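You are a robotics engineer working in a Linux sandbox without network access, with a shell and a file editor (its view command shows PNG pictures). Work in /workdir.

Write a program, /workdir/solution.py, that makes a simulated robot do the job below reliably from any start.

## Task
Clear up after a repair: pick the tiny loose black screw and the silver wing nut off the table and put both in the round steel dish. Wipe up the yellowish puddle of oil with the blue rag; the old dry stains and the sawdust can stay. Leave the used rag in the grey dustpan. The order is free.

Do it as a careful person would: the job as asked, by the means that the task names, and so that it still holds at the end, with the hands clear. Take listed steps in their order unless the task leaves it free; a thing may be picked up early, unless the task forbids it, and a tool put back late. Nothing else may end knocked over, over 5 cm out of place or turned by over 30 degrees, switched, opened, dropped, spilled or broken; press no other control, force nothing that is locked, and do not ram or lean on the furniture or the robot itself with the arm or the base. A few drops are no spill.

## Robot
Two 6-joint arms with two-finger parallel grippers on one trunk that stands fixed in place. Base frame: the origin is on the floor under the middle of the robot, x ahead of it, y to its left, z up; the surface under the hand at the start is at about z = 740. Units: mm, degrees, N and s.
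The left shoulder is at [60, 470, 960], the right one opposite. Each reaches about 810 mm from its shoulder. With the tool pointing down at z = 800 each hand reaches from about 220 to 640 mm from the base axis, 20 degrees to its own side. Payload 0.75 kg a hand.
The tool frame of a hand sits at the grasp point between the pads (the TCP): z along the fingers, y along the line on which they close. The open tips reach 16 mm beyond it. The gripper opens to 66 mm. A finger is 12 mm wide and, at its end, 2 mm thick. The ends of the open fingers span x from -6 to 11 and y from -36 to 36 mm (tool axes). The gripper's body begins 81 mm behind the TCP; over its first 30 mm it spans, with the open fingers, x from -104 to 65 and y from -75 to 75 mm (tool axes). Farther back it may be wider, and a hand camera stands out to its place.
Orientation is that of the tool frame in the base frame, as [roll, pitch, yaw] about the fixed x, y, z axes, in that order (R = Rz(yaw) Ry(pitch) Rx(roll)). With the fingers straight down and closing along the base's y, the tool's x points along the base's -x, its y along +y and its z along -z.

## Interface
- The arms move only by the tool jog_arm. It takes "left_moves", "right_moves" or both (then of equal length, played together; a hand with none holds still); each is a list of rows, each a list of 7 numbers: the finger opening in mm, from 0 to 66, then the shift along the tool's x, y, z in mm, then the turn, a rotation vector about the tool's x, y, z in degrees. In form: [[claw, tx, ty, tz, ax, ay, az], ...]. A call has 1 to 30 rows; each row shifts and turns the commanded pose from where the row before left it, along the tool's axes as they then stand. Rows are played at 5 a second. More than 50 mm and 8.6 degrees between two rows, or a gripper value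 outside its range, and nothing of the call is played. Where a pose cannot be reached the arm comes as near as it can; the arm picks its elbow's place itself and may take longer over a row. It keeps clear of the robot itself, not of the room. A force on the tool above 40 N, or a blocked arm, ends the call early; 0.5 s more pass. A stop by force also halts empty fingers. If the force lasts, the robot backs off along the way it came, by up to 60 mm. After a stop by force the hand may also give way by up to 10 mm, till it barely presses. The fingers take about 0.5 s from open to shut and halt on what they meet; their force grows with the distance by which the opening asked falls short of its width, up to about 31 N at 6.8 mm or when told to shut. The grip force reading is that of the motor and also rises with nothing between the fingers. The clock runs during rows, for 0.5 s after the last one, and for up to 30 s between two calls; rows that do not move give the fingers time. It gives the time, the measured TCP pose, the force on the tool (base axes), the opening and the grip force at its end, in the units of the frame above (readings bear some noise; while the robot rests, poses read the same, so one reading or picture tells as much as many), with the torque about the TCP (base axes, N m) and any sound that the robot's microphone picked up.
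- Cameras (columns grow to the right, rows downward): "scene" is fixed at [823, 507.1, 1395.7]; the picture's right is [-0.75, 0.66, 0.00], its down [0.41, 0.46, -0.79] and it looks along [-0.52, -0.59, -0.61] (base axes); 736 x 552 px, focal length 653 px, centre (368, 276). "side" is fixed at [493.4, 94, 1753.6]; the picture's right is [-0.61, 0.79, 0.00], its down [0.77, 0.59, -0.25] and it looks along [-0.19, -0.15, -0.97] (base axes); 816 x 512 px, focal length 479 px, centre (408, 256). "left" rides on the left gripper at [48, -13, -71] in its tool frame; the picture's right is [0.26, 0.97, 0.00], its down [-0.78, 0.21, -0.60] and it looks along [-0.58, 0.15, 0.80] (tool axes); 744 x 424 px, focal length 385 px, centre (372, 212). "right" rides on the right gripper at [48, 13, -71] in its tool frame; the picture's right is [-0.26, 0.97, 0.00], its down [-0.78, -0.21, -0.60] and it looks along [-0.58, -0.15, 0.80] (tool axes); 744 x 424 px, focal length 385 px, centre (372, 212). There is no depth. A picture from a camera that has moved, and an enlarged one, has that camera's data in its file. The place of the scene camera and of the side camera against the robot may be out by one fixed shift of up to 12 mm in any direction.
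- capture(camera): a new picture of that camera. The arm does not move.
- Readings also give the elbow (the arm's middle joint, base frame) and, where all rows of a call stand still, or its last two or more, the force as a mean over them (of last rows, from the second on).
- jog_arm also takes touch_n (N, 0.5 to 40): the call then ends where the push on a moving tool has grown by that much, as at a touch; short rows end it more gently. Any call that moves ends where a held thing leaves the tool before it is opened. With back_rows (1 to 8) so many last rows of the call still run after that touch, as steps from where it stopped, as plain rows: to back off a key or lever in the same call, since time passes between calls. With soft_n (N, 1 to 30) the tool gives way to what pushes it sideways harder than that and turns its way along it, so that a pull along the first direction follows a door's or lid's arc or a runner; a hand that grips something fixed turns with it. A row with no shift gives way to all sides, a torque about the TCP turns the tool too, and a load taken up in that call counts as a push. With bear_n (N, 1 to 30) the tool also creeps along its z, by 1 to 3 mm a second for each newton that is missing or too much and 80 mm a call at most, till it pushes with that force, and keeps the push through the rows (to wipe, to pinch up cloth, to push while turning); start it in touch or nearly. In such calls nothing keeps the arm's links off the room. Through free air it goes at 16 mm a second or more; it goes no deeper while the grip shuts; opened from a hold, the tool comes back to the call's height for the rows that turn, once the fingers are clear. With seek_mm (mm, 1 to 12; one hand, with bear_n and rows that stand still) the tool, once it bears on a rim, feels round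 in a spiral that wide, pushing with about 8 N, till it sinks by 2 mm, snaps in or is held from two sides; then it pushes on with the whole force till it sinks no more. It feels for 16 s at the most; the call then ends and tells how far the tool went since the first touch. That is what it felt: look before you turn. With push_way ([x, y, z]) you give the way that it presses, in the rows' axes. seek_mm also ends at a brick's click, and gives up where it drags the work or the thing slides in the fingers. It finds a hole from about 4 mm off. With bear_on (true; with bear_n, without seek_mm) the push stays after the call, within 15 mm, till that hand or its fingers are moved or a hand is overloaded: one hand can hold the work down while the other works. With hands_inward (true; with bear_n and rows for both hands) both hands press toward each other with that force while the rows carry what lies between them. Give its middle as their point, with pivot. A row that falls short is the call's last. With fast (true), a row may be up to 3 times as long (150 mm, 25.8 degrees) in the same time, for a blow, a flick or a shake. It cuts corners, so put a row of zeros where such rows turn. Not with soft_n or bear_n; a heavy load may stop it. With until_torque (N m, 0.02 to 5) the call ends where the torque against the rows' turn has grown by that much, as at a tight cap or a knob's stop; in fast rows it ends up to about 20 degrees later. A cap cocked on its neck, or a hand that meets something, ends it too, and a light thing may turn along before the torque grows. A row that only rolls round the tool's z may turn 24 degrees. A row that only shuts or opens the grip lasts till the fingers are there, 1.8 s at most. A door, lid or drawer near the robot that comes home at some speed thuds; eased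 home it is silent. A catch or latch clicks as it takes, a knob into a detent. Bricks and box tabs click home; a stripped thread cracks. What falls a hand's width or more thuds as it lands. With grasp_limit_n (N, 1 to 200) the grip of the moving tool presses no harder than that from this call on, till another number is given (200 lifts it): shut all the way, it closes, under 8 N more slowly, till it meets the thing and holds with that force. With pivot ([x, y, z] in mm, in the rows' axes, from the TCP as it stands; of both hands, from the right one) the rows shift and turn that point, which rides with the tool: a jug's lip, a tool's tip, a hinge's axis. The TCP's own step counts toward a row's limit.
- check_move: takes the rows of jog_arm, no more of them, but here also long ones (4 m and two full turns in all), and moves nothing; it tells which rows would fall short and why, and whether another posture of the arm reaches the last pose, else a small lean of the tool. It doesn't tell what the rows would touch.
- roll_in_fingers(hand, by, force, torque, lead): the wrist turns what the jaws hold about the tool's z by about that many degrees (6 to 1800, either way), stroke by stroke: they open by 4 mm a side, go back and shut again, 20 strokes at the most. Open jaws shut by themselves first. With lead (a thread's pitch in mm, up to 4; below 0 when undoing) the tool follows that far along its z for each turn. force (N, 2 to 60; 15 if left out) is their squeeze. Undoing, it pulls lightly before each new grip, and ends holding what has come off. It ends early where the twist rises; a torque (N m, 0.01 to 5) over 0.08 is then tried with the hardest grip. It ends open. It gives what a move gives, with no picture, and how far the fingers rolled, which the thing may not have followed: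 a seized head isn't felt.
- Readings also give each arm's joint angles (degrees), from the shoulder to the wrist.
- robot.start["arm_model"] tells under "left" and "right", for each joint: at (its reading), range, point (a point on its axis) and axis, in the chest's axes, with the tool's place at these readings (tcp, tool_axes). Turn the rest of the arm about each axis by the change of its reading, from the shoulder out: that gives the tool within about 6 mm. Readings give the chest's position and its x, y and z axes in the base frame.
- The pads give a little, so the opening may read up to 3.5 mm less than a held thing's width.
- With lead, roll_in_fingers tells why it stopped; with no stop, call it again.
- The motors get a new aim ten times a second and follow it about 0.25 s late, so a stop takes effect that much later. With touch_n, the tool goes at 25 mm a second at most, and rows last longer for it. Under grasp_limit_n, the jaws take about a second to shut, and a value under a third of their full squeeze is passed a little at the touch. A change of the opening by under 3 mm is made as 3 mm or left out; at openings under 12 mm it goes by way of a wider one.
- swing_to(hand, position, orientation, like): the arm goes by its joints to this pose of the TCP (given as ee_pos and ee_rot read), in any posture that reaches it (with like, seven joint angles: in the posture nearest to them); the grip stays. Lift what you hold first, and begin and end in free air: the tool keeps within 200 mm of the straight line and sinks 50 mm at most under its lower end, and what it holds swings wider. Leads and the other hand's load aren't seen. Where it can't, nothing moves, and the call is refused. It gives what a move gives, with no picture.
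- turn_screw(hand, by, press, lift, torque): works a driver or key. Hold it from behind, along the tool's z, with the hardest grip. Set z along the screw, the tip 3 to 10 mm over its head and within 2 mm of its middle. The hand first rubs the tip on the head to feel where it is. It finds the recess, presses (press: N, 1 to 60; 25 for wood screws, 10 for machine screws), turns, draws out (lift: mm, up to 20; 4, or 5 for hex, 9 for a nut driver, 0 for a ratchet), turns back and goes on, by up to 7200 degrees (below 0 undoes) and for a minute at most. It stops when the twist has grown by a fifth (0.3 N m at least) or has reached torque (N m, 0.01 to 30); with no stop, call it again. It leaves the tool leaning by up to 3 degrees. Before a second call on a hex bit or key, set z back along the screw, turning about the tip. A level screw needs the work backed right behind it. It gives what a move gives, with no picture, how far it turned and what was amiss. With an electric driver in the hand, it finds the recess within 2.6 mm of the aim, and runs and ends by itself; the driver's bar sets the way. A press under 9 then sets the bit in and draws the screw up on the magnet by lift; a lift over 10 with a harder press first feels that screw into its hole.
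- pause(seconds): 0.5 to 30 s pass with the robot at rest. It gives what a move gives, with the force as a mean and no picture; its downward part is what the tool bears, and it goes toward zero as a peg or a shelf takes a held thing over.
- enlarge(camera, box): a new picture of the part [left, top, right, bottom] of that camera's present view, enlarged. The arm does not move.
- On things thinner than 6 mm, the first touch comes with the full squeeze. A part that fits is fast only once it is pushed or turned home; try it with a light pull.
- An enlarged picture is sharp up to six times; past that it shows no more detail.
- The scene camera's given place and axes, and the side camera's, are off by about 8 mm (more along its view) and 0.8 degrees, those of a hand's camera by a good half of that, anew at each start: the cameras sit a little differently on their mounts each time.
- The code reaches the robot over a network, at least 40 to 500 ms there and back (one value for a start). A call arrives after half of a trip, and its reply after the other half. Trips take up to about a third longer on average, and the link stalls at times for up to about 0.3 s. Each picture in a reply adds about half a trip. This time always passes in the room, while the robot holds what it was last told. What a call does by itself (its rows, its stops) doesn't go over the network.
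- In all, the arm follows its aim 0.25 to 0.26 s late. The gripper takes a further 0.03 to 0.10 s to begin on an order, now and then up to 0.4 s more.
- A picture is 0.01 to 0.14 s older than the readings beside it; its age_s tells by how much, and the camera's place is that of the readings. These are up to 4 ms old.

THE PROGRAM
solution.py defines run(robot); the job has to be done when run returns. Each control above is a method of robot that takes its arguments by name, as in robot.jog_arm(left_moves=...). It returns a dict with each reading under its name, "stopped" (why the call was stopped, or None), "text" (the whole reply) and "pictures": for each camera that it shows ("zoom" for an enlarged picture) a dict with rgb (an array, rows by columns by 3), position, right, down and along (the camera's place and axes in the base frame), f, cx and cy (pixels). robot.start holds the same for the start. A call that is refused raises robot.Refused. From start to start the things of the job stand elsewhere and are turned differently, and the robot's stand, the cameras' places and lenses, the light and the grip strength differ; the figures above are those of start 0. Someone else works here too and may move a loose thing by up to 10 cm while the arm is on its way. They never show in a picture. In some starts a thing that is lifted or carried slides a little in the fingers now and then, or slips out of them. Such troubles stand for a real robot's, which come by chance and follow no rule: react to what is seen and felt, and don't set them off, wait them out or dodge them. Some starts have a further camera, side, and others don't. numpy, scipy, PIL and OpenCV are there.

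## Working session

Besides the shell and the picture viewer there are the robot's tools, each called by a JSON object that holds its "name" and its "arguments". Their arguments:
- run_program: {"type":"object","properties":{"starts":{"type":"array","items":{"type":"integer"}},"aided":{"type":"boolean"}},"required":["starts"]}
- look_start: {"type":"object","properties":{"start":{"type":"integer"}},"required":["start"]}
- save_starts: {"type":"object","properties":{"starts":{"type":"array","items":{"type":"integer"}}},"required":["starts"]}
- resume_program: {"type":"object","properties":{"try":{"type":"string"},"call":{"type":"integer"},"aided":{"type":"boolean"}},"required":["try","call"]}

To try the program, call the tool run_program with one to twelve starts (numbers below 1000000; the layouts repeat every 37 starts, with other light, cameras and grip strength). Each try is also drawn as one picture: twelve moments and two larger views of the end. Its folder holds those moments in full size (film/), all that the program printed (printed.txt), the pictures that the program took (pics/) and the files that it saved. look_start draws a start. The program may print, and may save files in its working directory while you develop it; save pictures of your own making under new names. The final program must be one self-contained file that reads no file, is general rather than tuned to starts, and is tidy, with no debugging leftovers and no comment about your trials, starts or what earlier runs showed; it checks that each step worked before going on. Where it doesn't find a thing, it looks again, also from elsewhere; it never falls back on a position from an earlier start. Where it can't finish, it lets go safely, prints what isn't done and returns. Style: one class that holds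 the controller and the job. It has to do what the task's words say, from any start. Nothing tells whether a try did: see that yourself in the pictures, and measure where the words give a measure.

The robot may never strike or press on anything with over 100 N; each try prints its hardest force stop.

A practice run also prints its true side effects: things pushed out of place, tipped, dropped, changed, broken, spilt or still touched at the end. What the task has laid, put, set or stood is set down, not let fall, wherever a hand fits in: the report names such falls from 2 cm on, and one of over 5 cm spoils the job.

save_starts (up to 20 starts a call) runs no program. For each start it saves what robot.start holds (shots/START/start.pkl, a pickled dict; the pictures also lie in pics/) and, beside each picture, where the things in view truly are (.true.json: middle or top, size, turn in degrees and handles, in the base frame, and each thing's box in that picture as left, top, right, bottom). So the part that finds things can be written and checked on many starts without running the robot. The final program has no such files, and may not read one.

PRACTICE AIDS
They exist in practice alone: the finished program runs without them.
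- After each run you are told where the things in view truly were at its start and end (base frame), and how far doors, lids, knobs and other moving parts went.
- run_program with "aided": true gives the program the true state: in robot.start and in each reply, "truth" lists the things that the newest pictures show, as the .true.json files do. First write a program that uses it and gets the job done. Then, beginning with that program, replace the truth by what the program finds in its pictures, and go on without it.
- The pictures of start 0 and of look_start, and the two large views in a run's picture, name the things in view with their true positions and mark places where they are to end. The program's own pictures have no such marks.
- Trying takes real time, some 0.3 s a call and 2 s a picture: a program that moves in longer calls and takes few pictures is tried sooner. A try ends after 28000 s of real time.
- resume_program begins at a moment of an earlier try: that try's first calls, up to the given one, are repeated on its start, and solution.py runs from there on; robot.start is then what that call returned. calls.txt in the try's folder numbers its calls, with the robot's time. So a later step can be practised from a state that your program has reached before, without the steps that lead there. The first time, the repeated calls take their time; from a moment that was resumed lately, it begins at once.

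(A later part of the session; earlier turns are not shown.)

```bash
cd /workdir; sed -n 420,830p dev/core.py
```

```text
        """Where the tool really is at these joint readings."""
        error = self.error[hand]
        position, rotation, _ = self.forward(hand, (self.joints(hand) if joints is None else joints) + error[:6])
        return position + error[6:9], rotation

    def joints_for(self, hand, position, rotation, joints):
        """The joint readings that put the tool there, or as far out toward there as the arm reaches."""
        error = self.error[hand]
        position = position - error[6:9]
        wrist = position - WRIST * rotation[:, 2] - self.chain[hand].shoulder
        excess = 1 - np.sqrt(self.reach[hand] ** 2 - wrist[2] ** 2) / np.linalg.norm(wrist[:2])
        position = position - max(excess, 0) * at_height(wrist, 0)
        return self.inverse(hand, position, rotation, joints + error[:6]) - error[:6]

    def within_limits(self, hand, joints, margin):
        low, high = self.chain[hand].limits.T
        return np.all((joints > low + margin) & (joints < high - margin))

    @staticmethod
    def facing(direction, lean):
        """Fingers down and leaning toward a direction, with the camera looking that way too."""
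        bearing = np.degrees(np.arctan2(direction[1], direction[0]))
        return turn([0, 0, bearing]) @ turn([0, -lean, 0]) @ np.diag([-1.0, 1.0, -1.0])

    def station(self, hand, radius, bearing, height, lean, heading):
        outward, ahead = (turn([0, 0, angle if hand == 'right' else -angle])[:, 0] for angle in (bearing, heading))
        return at_height(self.chain[hand].shoulder + radius * outward, height), self.facing(ahead, lean)

    # Planning

    def clearance(self, points, besides=None):
        """Distance of points from the robot's plank and from the rigid things on the table."""
        z = points[..., 2]
        gaps = [np.maximum(points[..., 0] - PLANK_FRONT, np.maximum(z - PLANK_TOP, TABLE + 22 - z))]
        for name, thing in self.things.items():
            if name == 'dish':
                wall = np.interp(z, [DISH_FLOOR, DISH_RIM], [60, 72])
                gaps.append(np.maximum(np.abs(apart(points, thing.position) - wall) - 4, z - DISH_RIM))
            elif name == 'dustpan':
                x, y, h = np.moveaxis((points - thing.position) @ turn([0, 0, thing.yaw]), -1, 0)
                back = np.abs(x + 82) - 9, np.abs(y) - 125, h - 53
                sides = np.abs(x - 24) - 110, np.abs(np.abs(y) - 122) - 5, h - np.minimum(53, 45 - 0.3 * x)
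                handle = np.abs(x + 147) - 63, np.abs(y) - 14, h - 64
                gaps += [np.max(box, 0) for box in (back, sides, handle)]
            elif name in PARTS and name != besides:
                beside = apart(points, thing.position) - SHAPES[name].size / 2
                gaps.append(np.maximum(beside, z - thing.position[2] - 20))
        return np.min(gaps, 0)

    def plan(self, hand, spots, gap, name=None, axis=None):
        """The easiest clear attitude that puts the fingertips on all these spots, closing across axis, or None."""
        spots, chain = np.atleast_2d(spots), self.chain[hand]
        outward = at_height(spots.mean(0) - chain.shoulder, 0)
        leans = [(0, 0)] + [(lean, side) for lean in range(3, 64, 3) for side in range(0, 360, 15)]
        lean, side, roll = np.array([(*leaning, roll) for leaning in leans for roll in range(-80, 81, 10)], float).T
        hinges = np.c_[np.sin(np.radians(side)), np.cos(np.radians(side)), 0 * side] * lean[:, None]
        rotations = (self.facing(outward, 0) @ Rotation.from_rotvec(-hinges, degrees=True).as_matrix()
                     @ Rotation.from_rotvec(roll[:, None] * UP, degrees=True).as_matrix())
        rise = -(rotations[:, 2] @ finger_points(gap, [0]).T).min(1)
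        offsets = rise[:, None] * UP - rotations @ PAD_MIDDLE * [1, 1, 0]
        wrists = spots[:, None] + offsets - WRIST * rotations[:, :, 2] - self.error[hand][6:9]
        stretch = np.linalg.norm(wrists - chain.shoulder, axis=2).max(0)
        uneven = np.abs(rotations[:, 2, 1])
        askew = 0 * lean if axis is None else np.abs(rotations[:, :, 1] @ axis)
        cost = lean / 12 + np.abs(roll) / 120 + 6 * uneven + 8 * askew ** 2 + np.maximum(stretch - EASY_REACH, 0) / 30
        order = np.flatnonzero((stretch < self.reach[hand]) & (uneven * gap < 3.5) & (askew < 0.6))
        points = hand_points(hand, gap)
        body = offsets[order, None] + points @ rotations[order].transpose(0, 2, 1)
        above_table = spots[0, 2] + body[:, points[:, 2] < -40, 2].min(1) - TABLE - 6
        room = np.min([above_table, *(self.clearance(spot + body, name).min(1) for spot in spots)], 0)
        order, cost = order[room > 1], (cost[order] + np.maximum(14 - room, 0) ** 2 / 25)[room > 1]
        mirror = np.sign(chain.axes[0, 2])
        for cost, i in sorted(zip(cost, order))[:20]:
            guess = np.array([mirror * np.degrees(np.arctan2(outward[1], outward[0])), 20, 90, 0, 70, mirror * roll[i]])
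            if self.within_limits(hand, self.joints_for(hand, spots.mean(0) + offsets[i], rotations[i], guess), 5):
                return SimpleNamespace(hand=hand, rotation=rotations[i], offset=offsets[i], cost=cost,
                                       position=spots[0] + offsets[i])
        return None

    @staticmethod
    def cheapest(plans):
        return min((plan for plan in plans if plan), key=lambda plan: plan.cost, default=None)

    @staticmethod
    def easiest(grasps, next_step):
        """The best of these grasps, favouring a hand that can also do the next step; None if neither can."""
        able = [hand for hand in HANDS if next_step(hand)]
        return min((grasp for grasp in grasps if grasp and able),
                   key=lambda grasp: grasp.cost + (0 if grasp.hand in able else 2.5), default=None)

    def plan_in_dish(self, hand, name):
        """A place on the dish's floor; only if neither hand fits in that far, one a little above it."""
        for height in (0, 10, 20):
            plans = {h: self.plan_at_level(h, name, DISH_FLOOR + height) for h in HANDS}
            if any(plans.values()):
                break
        return plans[hand]

    def plan_at_level(self, hand, name, level):
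        centre = at_height(self.things['dish'].position, level)
        toward = self.facing(self.chain[hand].shoulder - centre, 0)
        spots = [centre - radius * (turn([0, 0, angle]) @ toward[:, 0])
                 for radius, angle in ((24, 90), (24, -90), (32, 42), (32, -42), (28, 135), (28, -135))]
        return self.cheapest(self.plan(hand, spot, RELEASE[name], name) for spot in spots)

    def plan_on_table(self, hand, name, shared):
        """A free place on the table to leave a thing at: a near one, or one that both hands reach."""
        spots = plane_grid(FREE_TABLE, 20, TABLE).reshape(-1, 3)
        free = np.minimum(self.footing(spots, name), spots[:, 0] - PLANK_FRONT - 30)
        if name in PARTS and self.oil is not None and len(self.oil):
            free = np.minimum(free, apart(spots[:, None], self.oil).min(1) + 15)
        marks = [self.chain[h].shoulder for h in HANDS] if shared else [self.pose(hand)[0]]
        distance = np.max([apart(spots, mark) for mark in marks], 0)
        for spot in spots[np.argsort(distance - 4 * np.minimum(free, 90 if name == 'rag' else 60))[:12]]:
            plans = {h: self.plan(h, spot, RELEASE[name], name) for h in (HANDS if shared else [hand])}
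            if all(plans.values()):
                return plans[hand]
        return None

    def footing(self, points, besides=None):
        """Distance along the table from the dish, the dustpan and the parts; below zero inside them."""
        gaps = [np.full(points.shape[:-1], np.inf)]
        for name, thing in self.things.items():
            if name == 'dish':
                gaps.append(apart(points, thing.position) - 75)
            elif name == 'dustpan':
                x, y, _ = np.moveaxis((points - thing.position) @ turn([0, 0, thing.yaw]), -1, 0)
                gaps.append(np.maximum(np.abs(x - 24) - 110, np.abs(y) - 123))
                gaps.append(np.maximum(np.abs(x + 147) - 63, np.abs(y) - 13))
            elif name in PARTS and name != besides:
                gaps.append(apart(points, thing.position) - SHAPES[name].size / 2)
        return np.min(gaps, 0)

    def support(self, point):
        """Height of what lies under a point."""
        if 'dish' in self.things and apart(point, self.things['dish'].position) < 66:
            return DISH_FLOOR
        return TABLE + (4 if self.in_dustpan(point) else 0)

    def in_dustpan(self, points):
        if 'dustpan' not in self.things:
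            return False
        pan = self.things['dustpan']
        x, y, _ = np.moveaxis((points - pan.position) @ turn([0, 0, pan.yaw]), -1, 0)
        return (np.abs(x - 24) < 110) & (np.abs(y) < 123)

    # Motion

    def aim(self, hand, joints):
        """The pose to command for these joint readings: it leads them by their sag and friction."""
        position, rotation, _ = self.forward(hand, joints)
        lever = apart(position - WRIST * rotation[:, 2], self.chain[hand].shoulder) / 1000
        lead = self.trim[hand] + [[-0.17, -0.11 - 5.11 * lever, -0.68, -0.17, -0.29, -0.18],
                                  [0.17, 0.57 - 1.67 * lever, 0.06, 0.17, 0.2, 0.18]]
        return self.forward(hand, joints + lead.mean(0) + self.way[hand] * (lead[1] - lead[0]) / 2)[:2]

    def synchronise(self, hand):
        """Rows are steps from the commanded pose, so make that pose a known one."""
        self.way[hand] = np.zeros(6)
        position, rotation = self.command[hand] = self.aim(hand, self.joints(hand))
        with suppress(self.robot.Refused):
            self.state = self.robot.swing_to(
                hand=hand, position=position.tolist(), like=list(self.state[hand + '_joint angles']),
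                orientation=Rotation.from_matrix(rotation).as_euler('xyz', degrees=True).tolist())

    def jog(self, hand, rows):
        """Play these rows. Tells whether they all ran."""
        for first in range(0, len(rows), 30):
            self.state = self.robot.jog_arm(**{hand + '_moves': np.array(rows[first:first + 30], float).tolist()})
            if self.state['stopped']:
                position, rotation = self.pose(hand)
                stretch = np.linalg.norm(position - WRIST * rotation[:, 2] - self.chain[hand].shoulder)
                if 'force' in self.state['stopped'] and stretch > EASY_REACH:
                    # In a nearly straight arm the joints' friction reads as a large force.
                    self.reach[hand] = min(self.reach[hand], stretch) - 4
                self.synchronise(hand)
                return False
        return True

    def move(self, hand, *poses, step=35.0, free=True, steady=False):
        """Go through these poses in straight lines. Tells whether the hand got there.

        A free move touches nothing, so the lead learns from it. A steady one keeps the lead, lest the hand swerve.
        """
        path = [self.joints(hand)]
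        origin, facing = self.pose(hand, path[0])
        for position, rotation in poses:
            swivel = turn_between(facing, rotation)
            count = int(max(np.linalg.norm(position - origin) / step, np.linalg.norm(swivel) / 6.5)) + 1
            for share in np.arange(1, count + 1) / count:
                path.append(self.joints_for(hand, origin + (position - origin) * share,
                                            facing @ turn(swivel * share), path[-1]))
            origin, facing = position, rotation
        if not self.within_limits(hand, np.array(path[1:]), 1):
            return False
        rows = []
        for before, joints in zip(path, path[1:]):
            if not steady:
                self.way[hand] = np.clip(self.way[hand] + (joints - before) / 0.08, -1, 1)
            (p0, r0), (p1, r1) = self.command[hand], self.aim(hand, joints)
            spin = turn_between(r0, r1)
            parts = int(max(np.linalg.norm(p1 - p0) / 48, np.linalg.norm(spin) / 8.3)) + 1
            rows += [[self.gap[hand], *((p1 - p0) @ r0 @ turn(spin * i / parts) / parts), *(spin / parts)]
                     for i in range(parts)]
            self.command[hand] = p1, r1
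        if not self.jog(hand, rows):
            return False
        if np.linalg.norm(self.pose(hand)[0] - self.pose(hand, path[-1])[0]) > (12 if free else 25):
            self.synchronise(hand)
            return False
        if free:
            lag = np.clip(path[-1] - self.joints(hand), -0.5, 0.5) * [self.way[hand] == -1, self.way[hand] == 1]
            self.trim[hand] = np.clip(self.trim[hand] + 0.6 * lag, -1, 1)
        return True

    def travel(self, hand, position, rotation, lowest, step=35.0):
        """Go up, across at the lowest clear height from lowest on, and down. The hand turns along with the arm."""
        origin, facing = self.pose(hand)
        shares = np.linspace(0, 1, 31)
        places = origin + (position - origin) * shares[:, None]
        frames = [self.facing(place - self.chain[hand].shoulder, 0) for place in places]
        own = frames[0].T @ facing
        swivel = turn_between(own, frames[-1].T @ rotation)
        rotations = [frame @ own @ turn(swivel * share) for frame, share in zip(frames, shares)]
        swept = places[:, None] * [1, 1, 0] + hand_points(hand, self.gap[hand]) @ np.transpose(rotations, (0, 2, 1))
        height = lowest
        while height < CRUISE and self.clearance(swept + height * UP).min() < 10:
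            height += 4
        up, *across = [(at_height(places[i], max(height, places[i, 2])), rotations[i]) for i in (0, 10, 20, 30)]
        return ((origin[2] > height - 2 or self.move(hand, up, step=step)) and self.move(hand, *across, step=step)
                and (position[2] >= height or self.move(hand, (position, rotation), step=step)))

    def approach(self, hand, place, heights, free=True):
        """Go down toward a place in stages, with a look round after each. Tells whether the way stayed clear."""
        return all(self.move(hand, (place.position + height * UP, place.rotation), step=14, free=free)
                   and not self.disturbed(hand) for height in heights)

    def touch_down(self, hand, place, depth, push):
        """Sink on a place in short steps, to depth below it at most, till the hand pushes on something.

        Returns the position that was last aimed at, or None if the hand was stopped.
        """
        free_force = np.clip(self.state[hand + '_contact_force'][2], 4, 7)
        for height in np.arange(4, -depth - 1, -2):
            if not self.move(hand, (place.position + height * UP, place.rotation), free=False, steady=True):
                return None
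            if self.state[hand + '_contact_force'][2] > free_force + push:
                break
        return place.position + height * UP

    def grip(self, hand, gap):
        self.gap[hand] = float(gap)
        for _ in range(2):
            if self.jog(hand, [[gap, 0, 0, 0, 0, 0, 0]] * 2):
                break

    def holds(self, hand):
        return self.gap[hand] == 0 and self.state[hand + '_finger_gap'] > 0.5

    def park(self, hand):
        """Take an empty hand up and out of the way."""
        for _ in range(3):
            position, rotation = self.pose(hand)
            if position[2] < CRUISE - 60:
                self.move(hand, (position + 45 * UP, rotation), step=12)
            self.gap[hand] = OPEN
            if self.travel(hand, *self.station(hand, *PARK), CRUISE):
                break
        self.synchronise(hand)

    # Cameras

    def look(self, camera, box=None):
        if box is None:
            picture = self.robot.capture(camera=camera)['pictures'][camera]
        else:
            picture = self.robot.enlarge(camera=camera, box=[float(v) for v in box])['pictures']['zoom']
        rgb = np.asarray(picture['rgb'], np.float32)
        axes = np.array([picture[key] for key in ('right', 'down', 'along')], float)
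        view = SimpleNamespace(
            camera=camera, rgb=rgb, shade=np.log(cv2.cvtColor(rgb, cv2.COLOR_RGB2GRAY) + 3), white=self.white[camera],
            f=picture['f'], centre=np.array([picture['cx'], picture['cy']], float),
            given=(np.array(picture['position'], float), axes))
        if camera in HANDS:
            view.joints = self.joints(camera)
            view.read = self.forward(camera, view.joints)[:2]
        return self.correct(view)

    def correct(self, view):
        """Give a view the camera's real place and axes."""
        (position, axes), error = view.given, self.error[view.camera]
        if view.camera in HANDS:
            (p0, r0), (p1, r1) = view.read, self.pose(view.camera, view.joints)
            r2 = r1 @ turn(error[9:])
            view.position = p1 + TIP * r1[:, 2] + r2 @ ((position - p0) @ r0 + self.mount[view.camera] - TIP * UP)
            view.axes = axes @ r0 @ r2.T
        else:
            view.position, view.axes = position + error[3:], axes @ turn(error[:3]).T
        return view

    def zoom(self, camera, point, radius):
        """A list with an enlarged view of the surroundings of a point, or an empty one if they are out of sight."""
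        whole = self.overview[camera]
        if camera in HANDS:
            whole = self.correct(SimpleNamespace(**{**vars(whole), 'joints': self.joints(camera)}))
        corners = project(whole, point + np.r_[ring(radius, 0), ring(radius / 2, radius / 2)])
        low, high = np.clip([corners.min(0) - 10, corners.max(0) + 10], 0, whole.shade.shape[::-1])
        return [self.look(camera, [*low, *high])] if np.all(high - low > 20) else []

    def observe(self, point, radius):
        """Fresh views of the surroundings of a point, from the fixed cameras and from the idle hands."""
        idle = [hand for hand in HANDS if hand != self.busy]
        for hand in idle:
            position = self.station(hand, *PARK)[0]
            ahead = point - position
            heading = turn([0, 0, np.clip(np.degrees(np.arctan2(ahead[1], ahead[0])), -75, 75)])[:, 0]
            upright = self.facing(heading, 0)
            sight = upright @ turn([0, -24, 0])[:, 2]
            rotation = Rotation.align_vectors([ahead + 40 * heading - 70 * UP], [sight])[0].as_matrix() @ upright
            if np.linalg.norm(turn_between(self.pose(hand)[1], rotation)) > 4:
                self.move(hand, (position, rotation))
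        return [view for camera in (*self.fixed, *idle) for view in self.zoom(camera, point, radius)]

    def tour(self, stations):
        """Views from the fixed cameras and from both hands at these stations."""
        views = [self.look(camera) for camera in self.fixed]
        for hand in HANDS:
            for station in stations:
                self.move(hand, self.station(hand, *station))
                views.append(self.look(hand))
            self.park(hand)
        return views

    def calibrate_mount(self, hand, views):
        """Find how the hand's camera sits against the fingers, from their outline."""
        view, shade = views[-1], np.max([v.shade for v in views], axis=0)
        points, outward = finger_edges(self.state[hand + '_finger_gap'])
        position, rotation = self.pose(hand, view.joints)
        shift = np.zeros(3)
        for span in (12, 5, 2, 0.8, 0.3):
            shifts, image = lattice(shift, span, 13), np.exp(blur(shade, 0.7 + span / 3))
            inside, outside = (
                sample(image, project(view, position + (points + aside * outward - shifts[:, None]) @ rotation.T))
                for aside in (-0.25 - span / 6, 0.25 + span / 6))
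            shift = shifts[(outside - inside).sum(1).argmax()]
        self.mount[hand] = shift

    def calibrate(self, views):
        """Find the errors of arms and cameras by making all views agree on the table's speckle."""
        for hand in HANDS:
            self.calibrate_mount(hand, [view for view in views if view.camera == hand])
        step = 1.25
        grid = plane_grid(BENCH, step, TABLE)
        spread = np.concatenate([[3, 1, 1, 5, 1.5, 4, 2, 2, 3, 0.4, 0.4, 0.4] if name in HANDS else [0.6] * 3 + [9] * 3
                                 for name in self.error])
        cuts = np.cumsum([len(error) for error in self.error.values()])[:-1]

        def misfit(errors):
            self.error = dict(zip(self.error, np.split(errors, cuts)))
            terms = [errors / spread]
            for view in views:
                self.correct(view)
                if view.camera in HANDS:
                    terms.append((self.pose(view.camera, view.joints)[0] - view.read[0]) / 10)
            for a, b, in_a, in_b in links:
                terms.append((project(b, on_plane(a, in_a, TABLE)) - in_b).ravel() / 2)
                terms.append((project(a, on_plane(b, in_b, TABLE)) - in_a).ravel() / 2)
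            return np.concatenate(terms)

        for reach in (44, 36, 8):
            grains = [grain(self.correct(view), grid) for view in views]
            links = []
            for i, a in enumerate(views):
                for j, b in enumerate(views[:i]):
                    pairs = match_grain(grains[i], grains[j], reach)
                    if pairs is not None:
                        spots = grid[0, 0] + np.insert(pairs * step, 2, 0, axis=2)
                        links.append((a, b, project(a, spots[:, 0]), project(b, spots[:, 1])))
            start = np.concatenate(list(self.error.values()))
            misfit(least_squares(misfit, start, loss='soft_l1', x_scale=spread, max_nfev=15).x)
        for camera, white in self.white.items():
            table = np.vstack([sample(view.rgb, project(view, grid))[bare]
                               for view, (_, bare) in zip(views, grains) if view.camera == camera])
            if len(table):
                white[:] = np.log(np.median(table, axis=0) + 3)
        self.overview = {view.camera: view for view in views}

    # Finding things

    def candidates(self, name, views, box):
        """The likeliest places of a rigid thing in this part of the bench."""
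        if name in PARTS:
            grid = plane_grid(box, 1.5, TABLE + 6)
            merit = specks(views, grid, name == 'screw') * self.could_lie_at(name, grid)
            seeds = grid[merit > 0][np.argsort(-merit[merit > 0])[:10]]
            return fit_shape(name, views, [at_height(seed, self.support(seed)) for seed in seeds], 12)
        counts = np.ceil(np.subtract(box[2:], box[:2]) / 220)
        span = np.max(np.subtract(box[2:], box[:2]) / counts) / 2
        return fit_shape(name, views, plane_grid(box, 2 * span, TABLE).reshape(-1, 3) + [span, span, 0], span)

    def detect(self, name, views, box, lenient=False):
        """Look for a thing in this part of the bench and remember it. Returns it, or None."""
        if name == 'rag':
            thing = self.detect_rag(views, box)
        else:
            fits = self.candidates(name, views, box)
            if name in PARTS:
                thing = next(filter(None, (self.confirm(name, fit.position, 9, lenient) for fit in fits)), None)
            else:
                thing = next((fit for fit in fits if convinces(name, fit, lenient)), None)
        if thing:
```

```bash
cd /workdir; sed -n 830,1213p dev/core.py
```

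```text
        if thing:
            self.things[name] = thing
        return thing

    def confirm(self, name, place, span, lenient):
        """The part, if enlarged views show it within span of this place."""
        views = self.observe(place, span + 24)
        part = examine(name, views, place, span) if len(views) > 1 else None
        return part if part and convinces(name, part, lenient) else None

    def could_lie_at(self, name, points):
        near = np.min([apart(points, self.chain[hand].shoulder) for hand in HANDS], 0) < 730
        others = [self.things[part] for part in PARTS if part != name and part in self.things]
        return np.all([near, points[..., 0] > PLANK_FRONT, *(apart(points, part.position) > 12 for part in others)], 0)

    def detect_rag(self, views, box):
        step = 3.0
        grid = plane_grid(box, step, TABLE + 10)
        cloth = ndimage.binary_fill_holes(largest(colour_maps(views, grid)[0] > 0.55))
        if cloth.sum() * step ** 2 < 3000:
            return None
        depth = ndimage.distance_transform_edt(np.pad(cloth, 1))[1:-1, 1:-1] * step
        return SimpleNamespace(position=grid[cloth].mean(0), points=grid[cloth], depth=depth[cloth])

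    def find(self, name):
        """See a thing afresh: first where it last was, then all over the bench, from one set of places and another."""
        last = self.things.pop(name, None)
        if last and name in PARTS:
            part = self.confirm(name, at_height(last.position, self.support(last.position)), 24, name in self.laid)
            if part:
                self.things[name] = part
                return part
        if last:
            radius = 250 if name == 'rag' else 120
            extent = radius + (0 if name == 'rag' else SHAPES[name].size / 2)
            if self.detect(name, self.observe(last.position, extent), square(last.position, radius)):
                return self.things[name]
        for stations in (SURVEY, SEARCH):
            if self.detect(name, self.tour(stations), BENCH):
                return self.things[name]
        return None

    def still_there(self, name, seen):
        """Whether to reach for a thing: the hand sees it, or it was doubted before and found at this place again."""
        place, doubted = self.things[name].position, self.doubted.pop(name, None)
        if seen or (doubted is not None and apart(place, doubted) < 10):
            return True
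        self.doubted[name] = place
        return False

    def has_moved(self, name):
        """Whether the dish or the dustpan is now somewhere else."""
        if name not in self.things:
            return False
        last = self.things[name]
        views = self.observe(last.position, 110 + SHAPES[name].size / 2)
        still = fit_shape(name, views, [last.position], SHAPES[name].step)[0]
        now = self.candidates(name, views, square(last.position, 110))[0]
        if apart(now.position, last.position) > 8 and now.merit > 1.6 * still.merit and convinces(name, now, True):
            self.things[name] = now
        return self.things[name] is now

    def disturbed(self, hand):
        """Whether the dish or the dustpan, if near enough to get in this hand's way, is now somewhere else."""
        here = self.pose(hand)[0]
        return any([self.has_moved(name) for name in VESSELS
                    if name in self.things and apart(here, self.things[name].position) < SHAPES[name].size + 150])

    def detect_oil(self, views):
        """Update the points where there is oil. The first time, that is the largest oily patch on the table."""
        if self.puddle is None:
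            grid = plane_grid(BENCH, 2.0, TABLE)
            patch = largest((colour_maps(views, grid)[1] > 0.17) & (self.footing(grid) > 0))
            if patch.sum() > 100:
                self.puddle = self.oil = grid[patch]
        else:
            grid = plane_grid(square(self.puddle.mean(0), 110), 2.0, TABLE)
            _, oil, seen = colour_maps(views, grid)
            near = apart(grid[:, :, None], self.puddle[::7]).min(2) < 50
            left = ndimage.binary_opening((oil > 0.09) & near, np.ones((2, 2)))
            hidden = ~seen & (apart(grid[:, :, None], self.oil[::3]).min(2, initial=np.inf) < 3)
            self.oil = grid[left | hidden]

    # Carrying

    def carry(self, hand, name, planner):
        """Take a held thing to above the place that the planner gives. Returns that place, or None."""
        for _ in range(4):
            place = self.holds(hand) and planner()
            if not place:
                break
            arrived = self.travel(hand, at_height(place.position, CARRY[name]), place.rotation, CARRY[name], step=25)
            self.things[name].position = at_height(self.pose(hand)[0], TABLE)
            if arrived and self.holds(hand) and not self.disturbed(hand):
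                return place
        return None

    def lower(self, hand, name, planner):
        """Bring a held thing to just above the place that the planner gives. Returns that place, or None."""
        for _ in range(3):
            place = self.carry(hand, name, planner)
            if not place or (self.approach(hand, place, STAGES[name], free=name in PARTS) and self.holds(hand)):
                return place
        return None

    def set_down(self, hand, name, planner):
        """Stand the held thing where the planner says and lift the fingers off it. Tells whether that was done."""
        place = self.lower(hand, name, planner)
        if not place:
            return False
        self.touch_down(hand, place, 2, 3)
        self.synchronise(hand)
        spot = self.pose(hand)[0] - place.offset
        self.things[name].position = at_height(spot, self.support(spot))
        if self.holds(hand):
            self.laid.add(name)
        self.grip(hand, RELEASE[name])
        self.move(hand, (self.pose(hand)[0] + 30 * UP, place.rotation), step=10)
        return True

    def put_on_table(self, hand, name, shared):
        self.set_down(hand, name, lambda: self.plan_on_table(hand, name, shared))

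    @contextmanager
    def handling(self, hand, name):
        """While a hand is at a thing. However that ends, what it still holds is set down and the hand is parked."""
        self.busy = hand
        self.laid.discard(name)
        try:
            yield
        finally:
            with suppress(self.robot.Refused):
                self.put_on_table(hand, name, shared=False)
            if self.gap[hand] == 0:
                self.grip(hand, RELEASE[name])
            self.park(hand)
            self.busy = None

    # The screw and the wing nut

    def in_dish(self, name):
        return (name in self.things and 'dish' in self.things
                and apart(self.things[name].position, self.things['dish'].position) < 64)

    def sight(self, hand, name, span, like=None):
        """See a part again with the hand that is over it. Tells whether it is there."""
        place = self.things[name].position
        views = self.zoom(hand, place, span + SHAPES[name].size)
        part = examine(name, views, place, span, like) if views else None
        if part and convinces(name, part, True):
            self.things[name] = part
        return self.things[name] is part

    def plan_grasp(self, hand, name):
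        return self.plan(hand, self.things[name].position, 30, name, self.things[name].axis)

    def off_centre(self, grasp, name):
        """The level step that would put the middle of the pads at a part."""
        return at_height(self.things[name].position + grasp.offset - self.pose(grasp.hand)[0], 0)

    def straddle(self, grasp, name):
        """Lower the open fingers round a part. Tells whether it is then well between the pads.

        Taken by their edge, it would shoot out.
        """
        hand, misses = grasp.hand, self.misses[name]
        grasp.position = self.things[name].position + grasp.offset
        if (not self.move(hand, *[(grasp.position + height * UP, grasp.rotation) for height in (36, 11)], step=8)
                or self.disturbed(hand)):
            return False
        for _ in range(8):
            miss = self.off_centre(grasp, name)
            if np.linalg.norm(miss) < 1.5:
                break
            grasp.position += 0.7 * miss
            self.move(hand, (grasp.position + 11 * UP, grasp.rotation), free=False, steady=True)
        self.touch_down(hand, grasp, 4 + 2 * min(misses, 3), 3.5 + min(misses, 3))
        self.synchronise(hand)
        seen = self.sight(hand, name, 9, self.things[name])
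        along, across, _ = self.off_centre(grasp, name) @ grasp.rotation
        return (seen or misses > 0) and abs(along) < 3.5 + misses / 2 and abs(across) < 6

    def pick_part(self, grasp, name):
        """Look at a part from close above, take it and lift it. Tells whether it came along."""
        hand = grasp.hand
        self.gap[hand] = 30.0
        if not (self.travel(hand, grasp.position + 110 * UP, grasp.rotation, CRUISE)
                and self.approach(hand, grasp, (62, 32))
                and self.still_there(name, self.sight(hand, name, 9, self.things[name]))):
            return False
        if self.straddle(grasp, name):
            self.grip(hand, 0)
        if self.holds(hand):
            self.move(hand, (self.pose(hand)[0] + 22 * UP, grasp.rotation), step=8)
        self.misses[name] += not self.holds(hand)
        return self.holds(hand)

    def put_in_dish(self, hand, name):
        """Set the held part down in the dish, or for the other hand. Tells whether it is then seen in the dish."""
        if self.set_down(hand, name, lambda: self.plan_in_dish(hand, name)):
            return self.sight(hand, name, 12) and self.in_dish(name)
        self.put_on_table(hand, name, shared=True)
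        return False

    def check_part(self, name):
        """See where a part is now. One that was set down in the dish, and shows nowhere else, is still in it."""
        stowed = self.things[name] if name in self.laid and self.in_dish(name) else None
        if not self.find(name) and stowed:
            self.things[name] = stowed

    def stow_part(self, name):
        """Put a part in the dish, by way of the other hand if need be."""
        for _ in range(6):
            if name not in self.things or 'dish' not in self.things or self.in_dish(name):
                break
            grasp = self.easiest((self.plan_grasp(hand, name) for hand in HANDS),
                                 lambda hand: self.plan_in_dish(hand, name))
            if not grasp:
                break
            with self.handling(grasp.hand, name):
                seen = self.pick_part(grasp, name) and self.put_in_dish(grasp.hand, name)
            if self.has_moved('dish') or not seen:
                self.check_part(name)

    # The rag

    def plan_pinch(self, hand):
        rag = self.things['rag']
        merit = np.minimum(rag.depth, 35) - 0.5 * apart(rag.points, rag.position)
        merit -= 2 * np.maximum(apart(rag.points, self.chain[hand].shoulder) - 685, 0)
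        merit -= 2 * np.maximum(30 - self.clearance(rag.points), 0)
        for i in np.argsort(-merit)[:400:40]:
            pinch = self.plan(hand, at_height(rag.points[i], self.support(rag.points[i]) + 2), 50)
            if pinch and rag.depth[i] > 8:
                pinch.cost += apart(rag.points[i], rag.position) / 10
                return pinch
        return None

    def pick_rag(self, pinch):
        """Pinch up a fold of the rag, if it still lies there. Tells whether it came along."""
        hand, spot = pinch.hand, pinch.position - pinch.offset
        self.gap[hand] = 50.0
        if not (self.travel(hand, pinch.position + 110 * UP, pinch.rotation, CRUISE)
                and self.approach(hand, pinch, (62, 25), free=False)):
            return False
        bare = colour_maps([self.look(hand)], plane_grid(square(spot, 18), 2.0, spot[2] + 4))[2]
        if not self.still_there('rag', bare.mean() < 0.15):
            return False
        self.move(hand, (pinch.position + 8 * UP, pinch.rotation), step=10, free=False)
        self.touch_down(hand, pinch, 2 + 2 * min(self.misses['rag'], 3), 3 + 2 * min(self.misses['rag'], 3))
        self.grip(hand, 0)
        if self.holds(hand):
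            self.move(hand, (pinch.position + 100 * UP, pinch.rotation), step=15)
        self.misses['rag'] += not self.holds(hand)
        return self.holds(hand)

    def is_wiped(self):
        return self.oil is not None and len(self.oil) < 3

    def worth_wiping(self):
        return self.oil is not None and not self.is_wiped() and self.wipes < 7 and any(map(self.plan_wipe, HANDS))

    def plan_wipe(self, hand):
        """Strokes over the oil or, where something stands too close, as near to it as the hand gets."""
        table = plane_grid(square(self.oil.mean(0), 120), 2.0, TABLE).reshape(-1, 3)
        for margin in (-np.inf, -8, 0, 10, 20):
            free = table[self.footing(table) > margin]
            patch = free[KDTree(free).query(self.oil)[1]]
            wiping = self.plan(hand, np.vstack([patch.mean(0), strokes(patch)]), 4)
            if wiping:
                wiping.path = strokes(patch) + wiping.offset
                return wiping
        return None

    def plan_in_dustpan(self, hand):
        return self.plan(hand, at_height(self.things['dustpan'].position, TABLE + 18), RELEASE['rag'])

    def wipe(self, hand):
        """Press the rag on the oil, sweep it to and fro, lift it aside and see what is left."""
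        self.wipes += 1
        wiping = self.lower(hand, 'rag', lambda: self.plan_wipe(hand))
        if not wiping:
            return
        pressed = self.touch_down(hand, wiping, 4, 3)
        if pressed is not None:
            path = (*wiping.path, *wiping.path[-2::-1])
            self.move(hand, *[(at_height(spot, pressed[2]), wiping.rotation) for spot in path], step=12, free=False)
        self.things['rag'].position = at_height(self.pose(hand)[0], TABLE)
        inward = at_height(self.chain[hand].shoulder - wiping.position, 0)
        wiping.position += inward * min(170 / np.linalg.norm(inward), 1 - 280 / np.linalg.norm(inward))
        if self.carry(hand, 'rag', lambda: wiping):
            self.detect_oil(self.observe(self.puddle.mean(0), 110))

    def put_in_dustpan(self, hand):
        """Set the rag down in the dustpan, or for the other hand."""
        if not self.set_down(hand, 'rag', lambda: self.plan_in_dustpan(hand)):
            self.put_on_table(hand, 'rag', shared=True)

    def is_discarded(self):
        return ('rag' in self.things and 'rag' in self.laid
                and np.mean(self.in_dustpan(self.things['rag'].points)) > 0.9)

    def use_rag(self):
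        """Wipe up the oil and leave the rag in the dustpan, passing it between the hands if need be."""
        for _ in range(6):
            wet = self.worth_wiping()
            if 'rag' not in self.things or (not wet and (self.is_discarded() or 'dustpan' not in self.things)):
                break
            pinch = self.easiest(map(self.plan_pinch, HANDS), self.plan_wipe if wet else self.plan_in_dustpan)
            if not pinch:
                break
            hand = pinch.hand
            with self.handling(hand, 'rag'):
                if self.pick_rag(pinch):
                    while wet and self.holds(hand) and self.plan_wipe(hand):
                        self.wipe(hand)
                        wet = self.worth_wiping()
                    if wet:
                        self.put_on_table(hand, 'rag', shared=True)
                    elif 'dustpan' in self.things:
                        self.put_in_dustpan(hand)
            self.has_moved('dustpan')
            self.find('rag')
            if self.puddle is not None:
                self.detect_oil(self.observe(self.puddle.mean(0), 110))

    # The job

    def detect_missing(self, views, lenient=False):
        for name in THINGS:
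            if name not in self.things:
                self.detect(name, views, BENCH, lenient)
        if self.puddle is None:
            self.detect_oil(views)

    def knows_all(self):
        return len(self.things) == len(THINGS) and self.puddle is not None

    def survey(self):
        """Look over the bench, calibrate on those views, and find the things of the job."""
        for hand in HANDS:
            self.synchronise(hand)
            self.park(hand)
        views = self.tour(SURVEY)
        self.calibrate(views)
        self.detect_missing(views)
        if not self.knows_all():
            self.detect_missing(self.tour(SEARCH))

    def review(self):
        """See that both parts are still in the dish, and look again for anything that is lost."""
        self.has_moved('dish')
        for name in PARTS:
            self.check_part(name)
        if not self.knows_all():
            self.detect_missing(self.tour(SURVEY + SEARCH), lenient=True)

    def undone(self):
        checks = {**{f'the {name} is not in the dish': self.in_dish(name) for name in PARTS},
                  'the oil is not wiped up': self.is_wiped(), 'the rag is not in the dustpan': self.is_discarded()}
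        return [fault for fault, done in checks.items() if not done]

    @staticmethod
    def attempt(step, *arguments):
        """Run one step of the job; if it breaks off, the others still get their turn."""
        try:
            step(*arguments)
        except Exception as error:
            print(f'The step {step.__name__} broke off: {error!r}')

    def work(self):
        self.attempt(self.survey)
        for _ in range(3):
            for name in PARTS:
                self.attempt(self.stow_part, name)
            self.attempt(self.use_rag)
            self.attempt(self.review)
            if not self.undone():
                break
        print('Not done: ' + '; '.join(self.undone()) + '.' if self.undone() else 'Done.')


def run(robot):
    Cleanup(robot).work()
```

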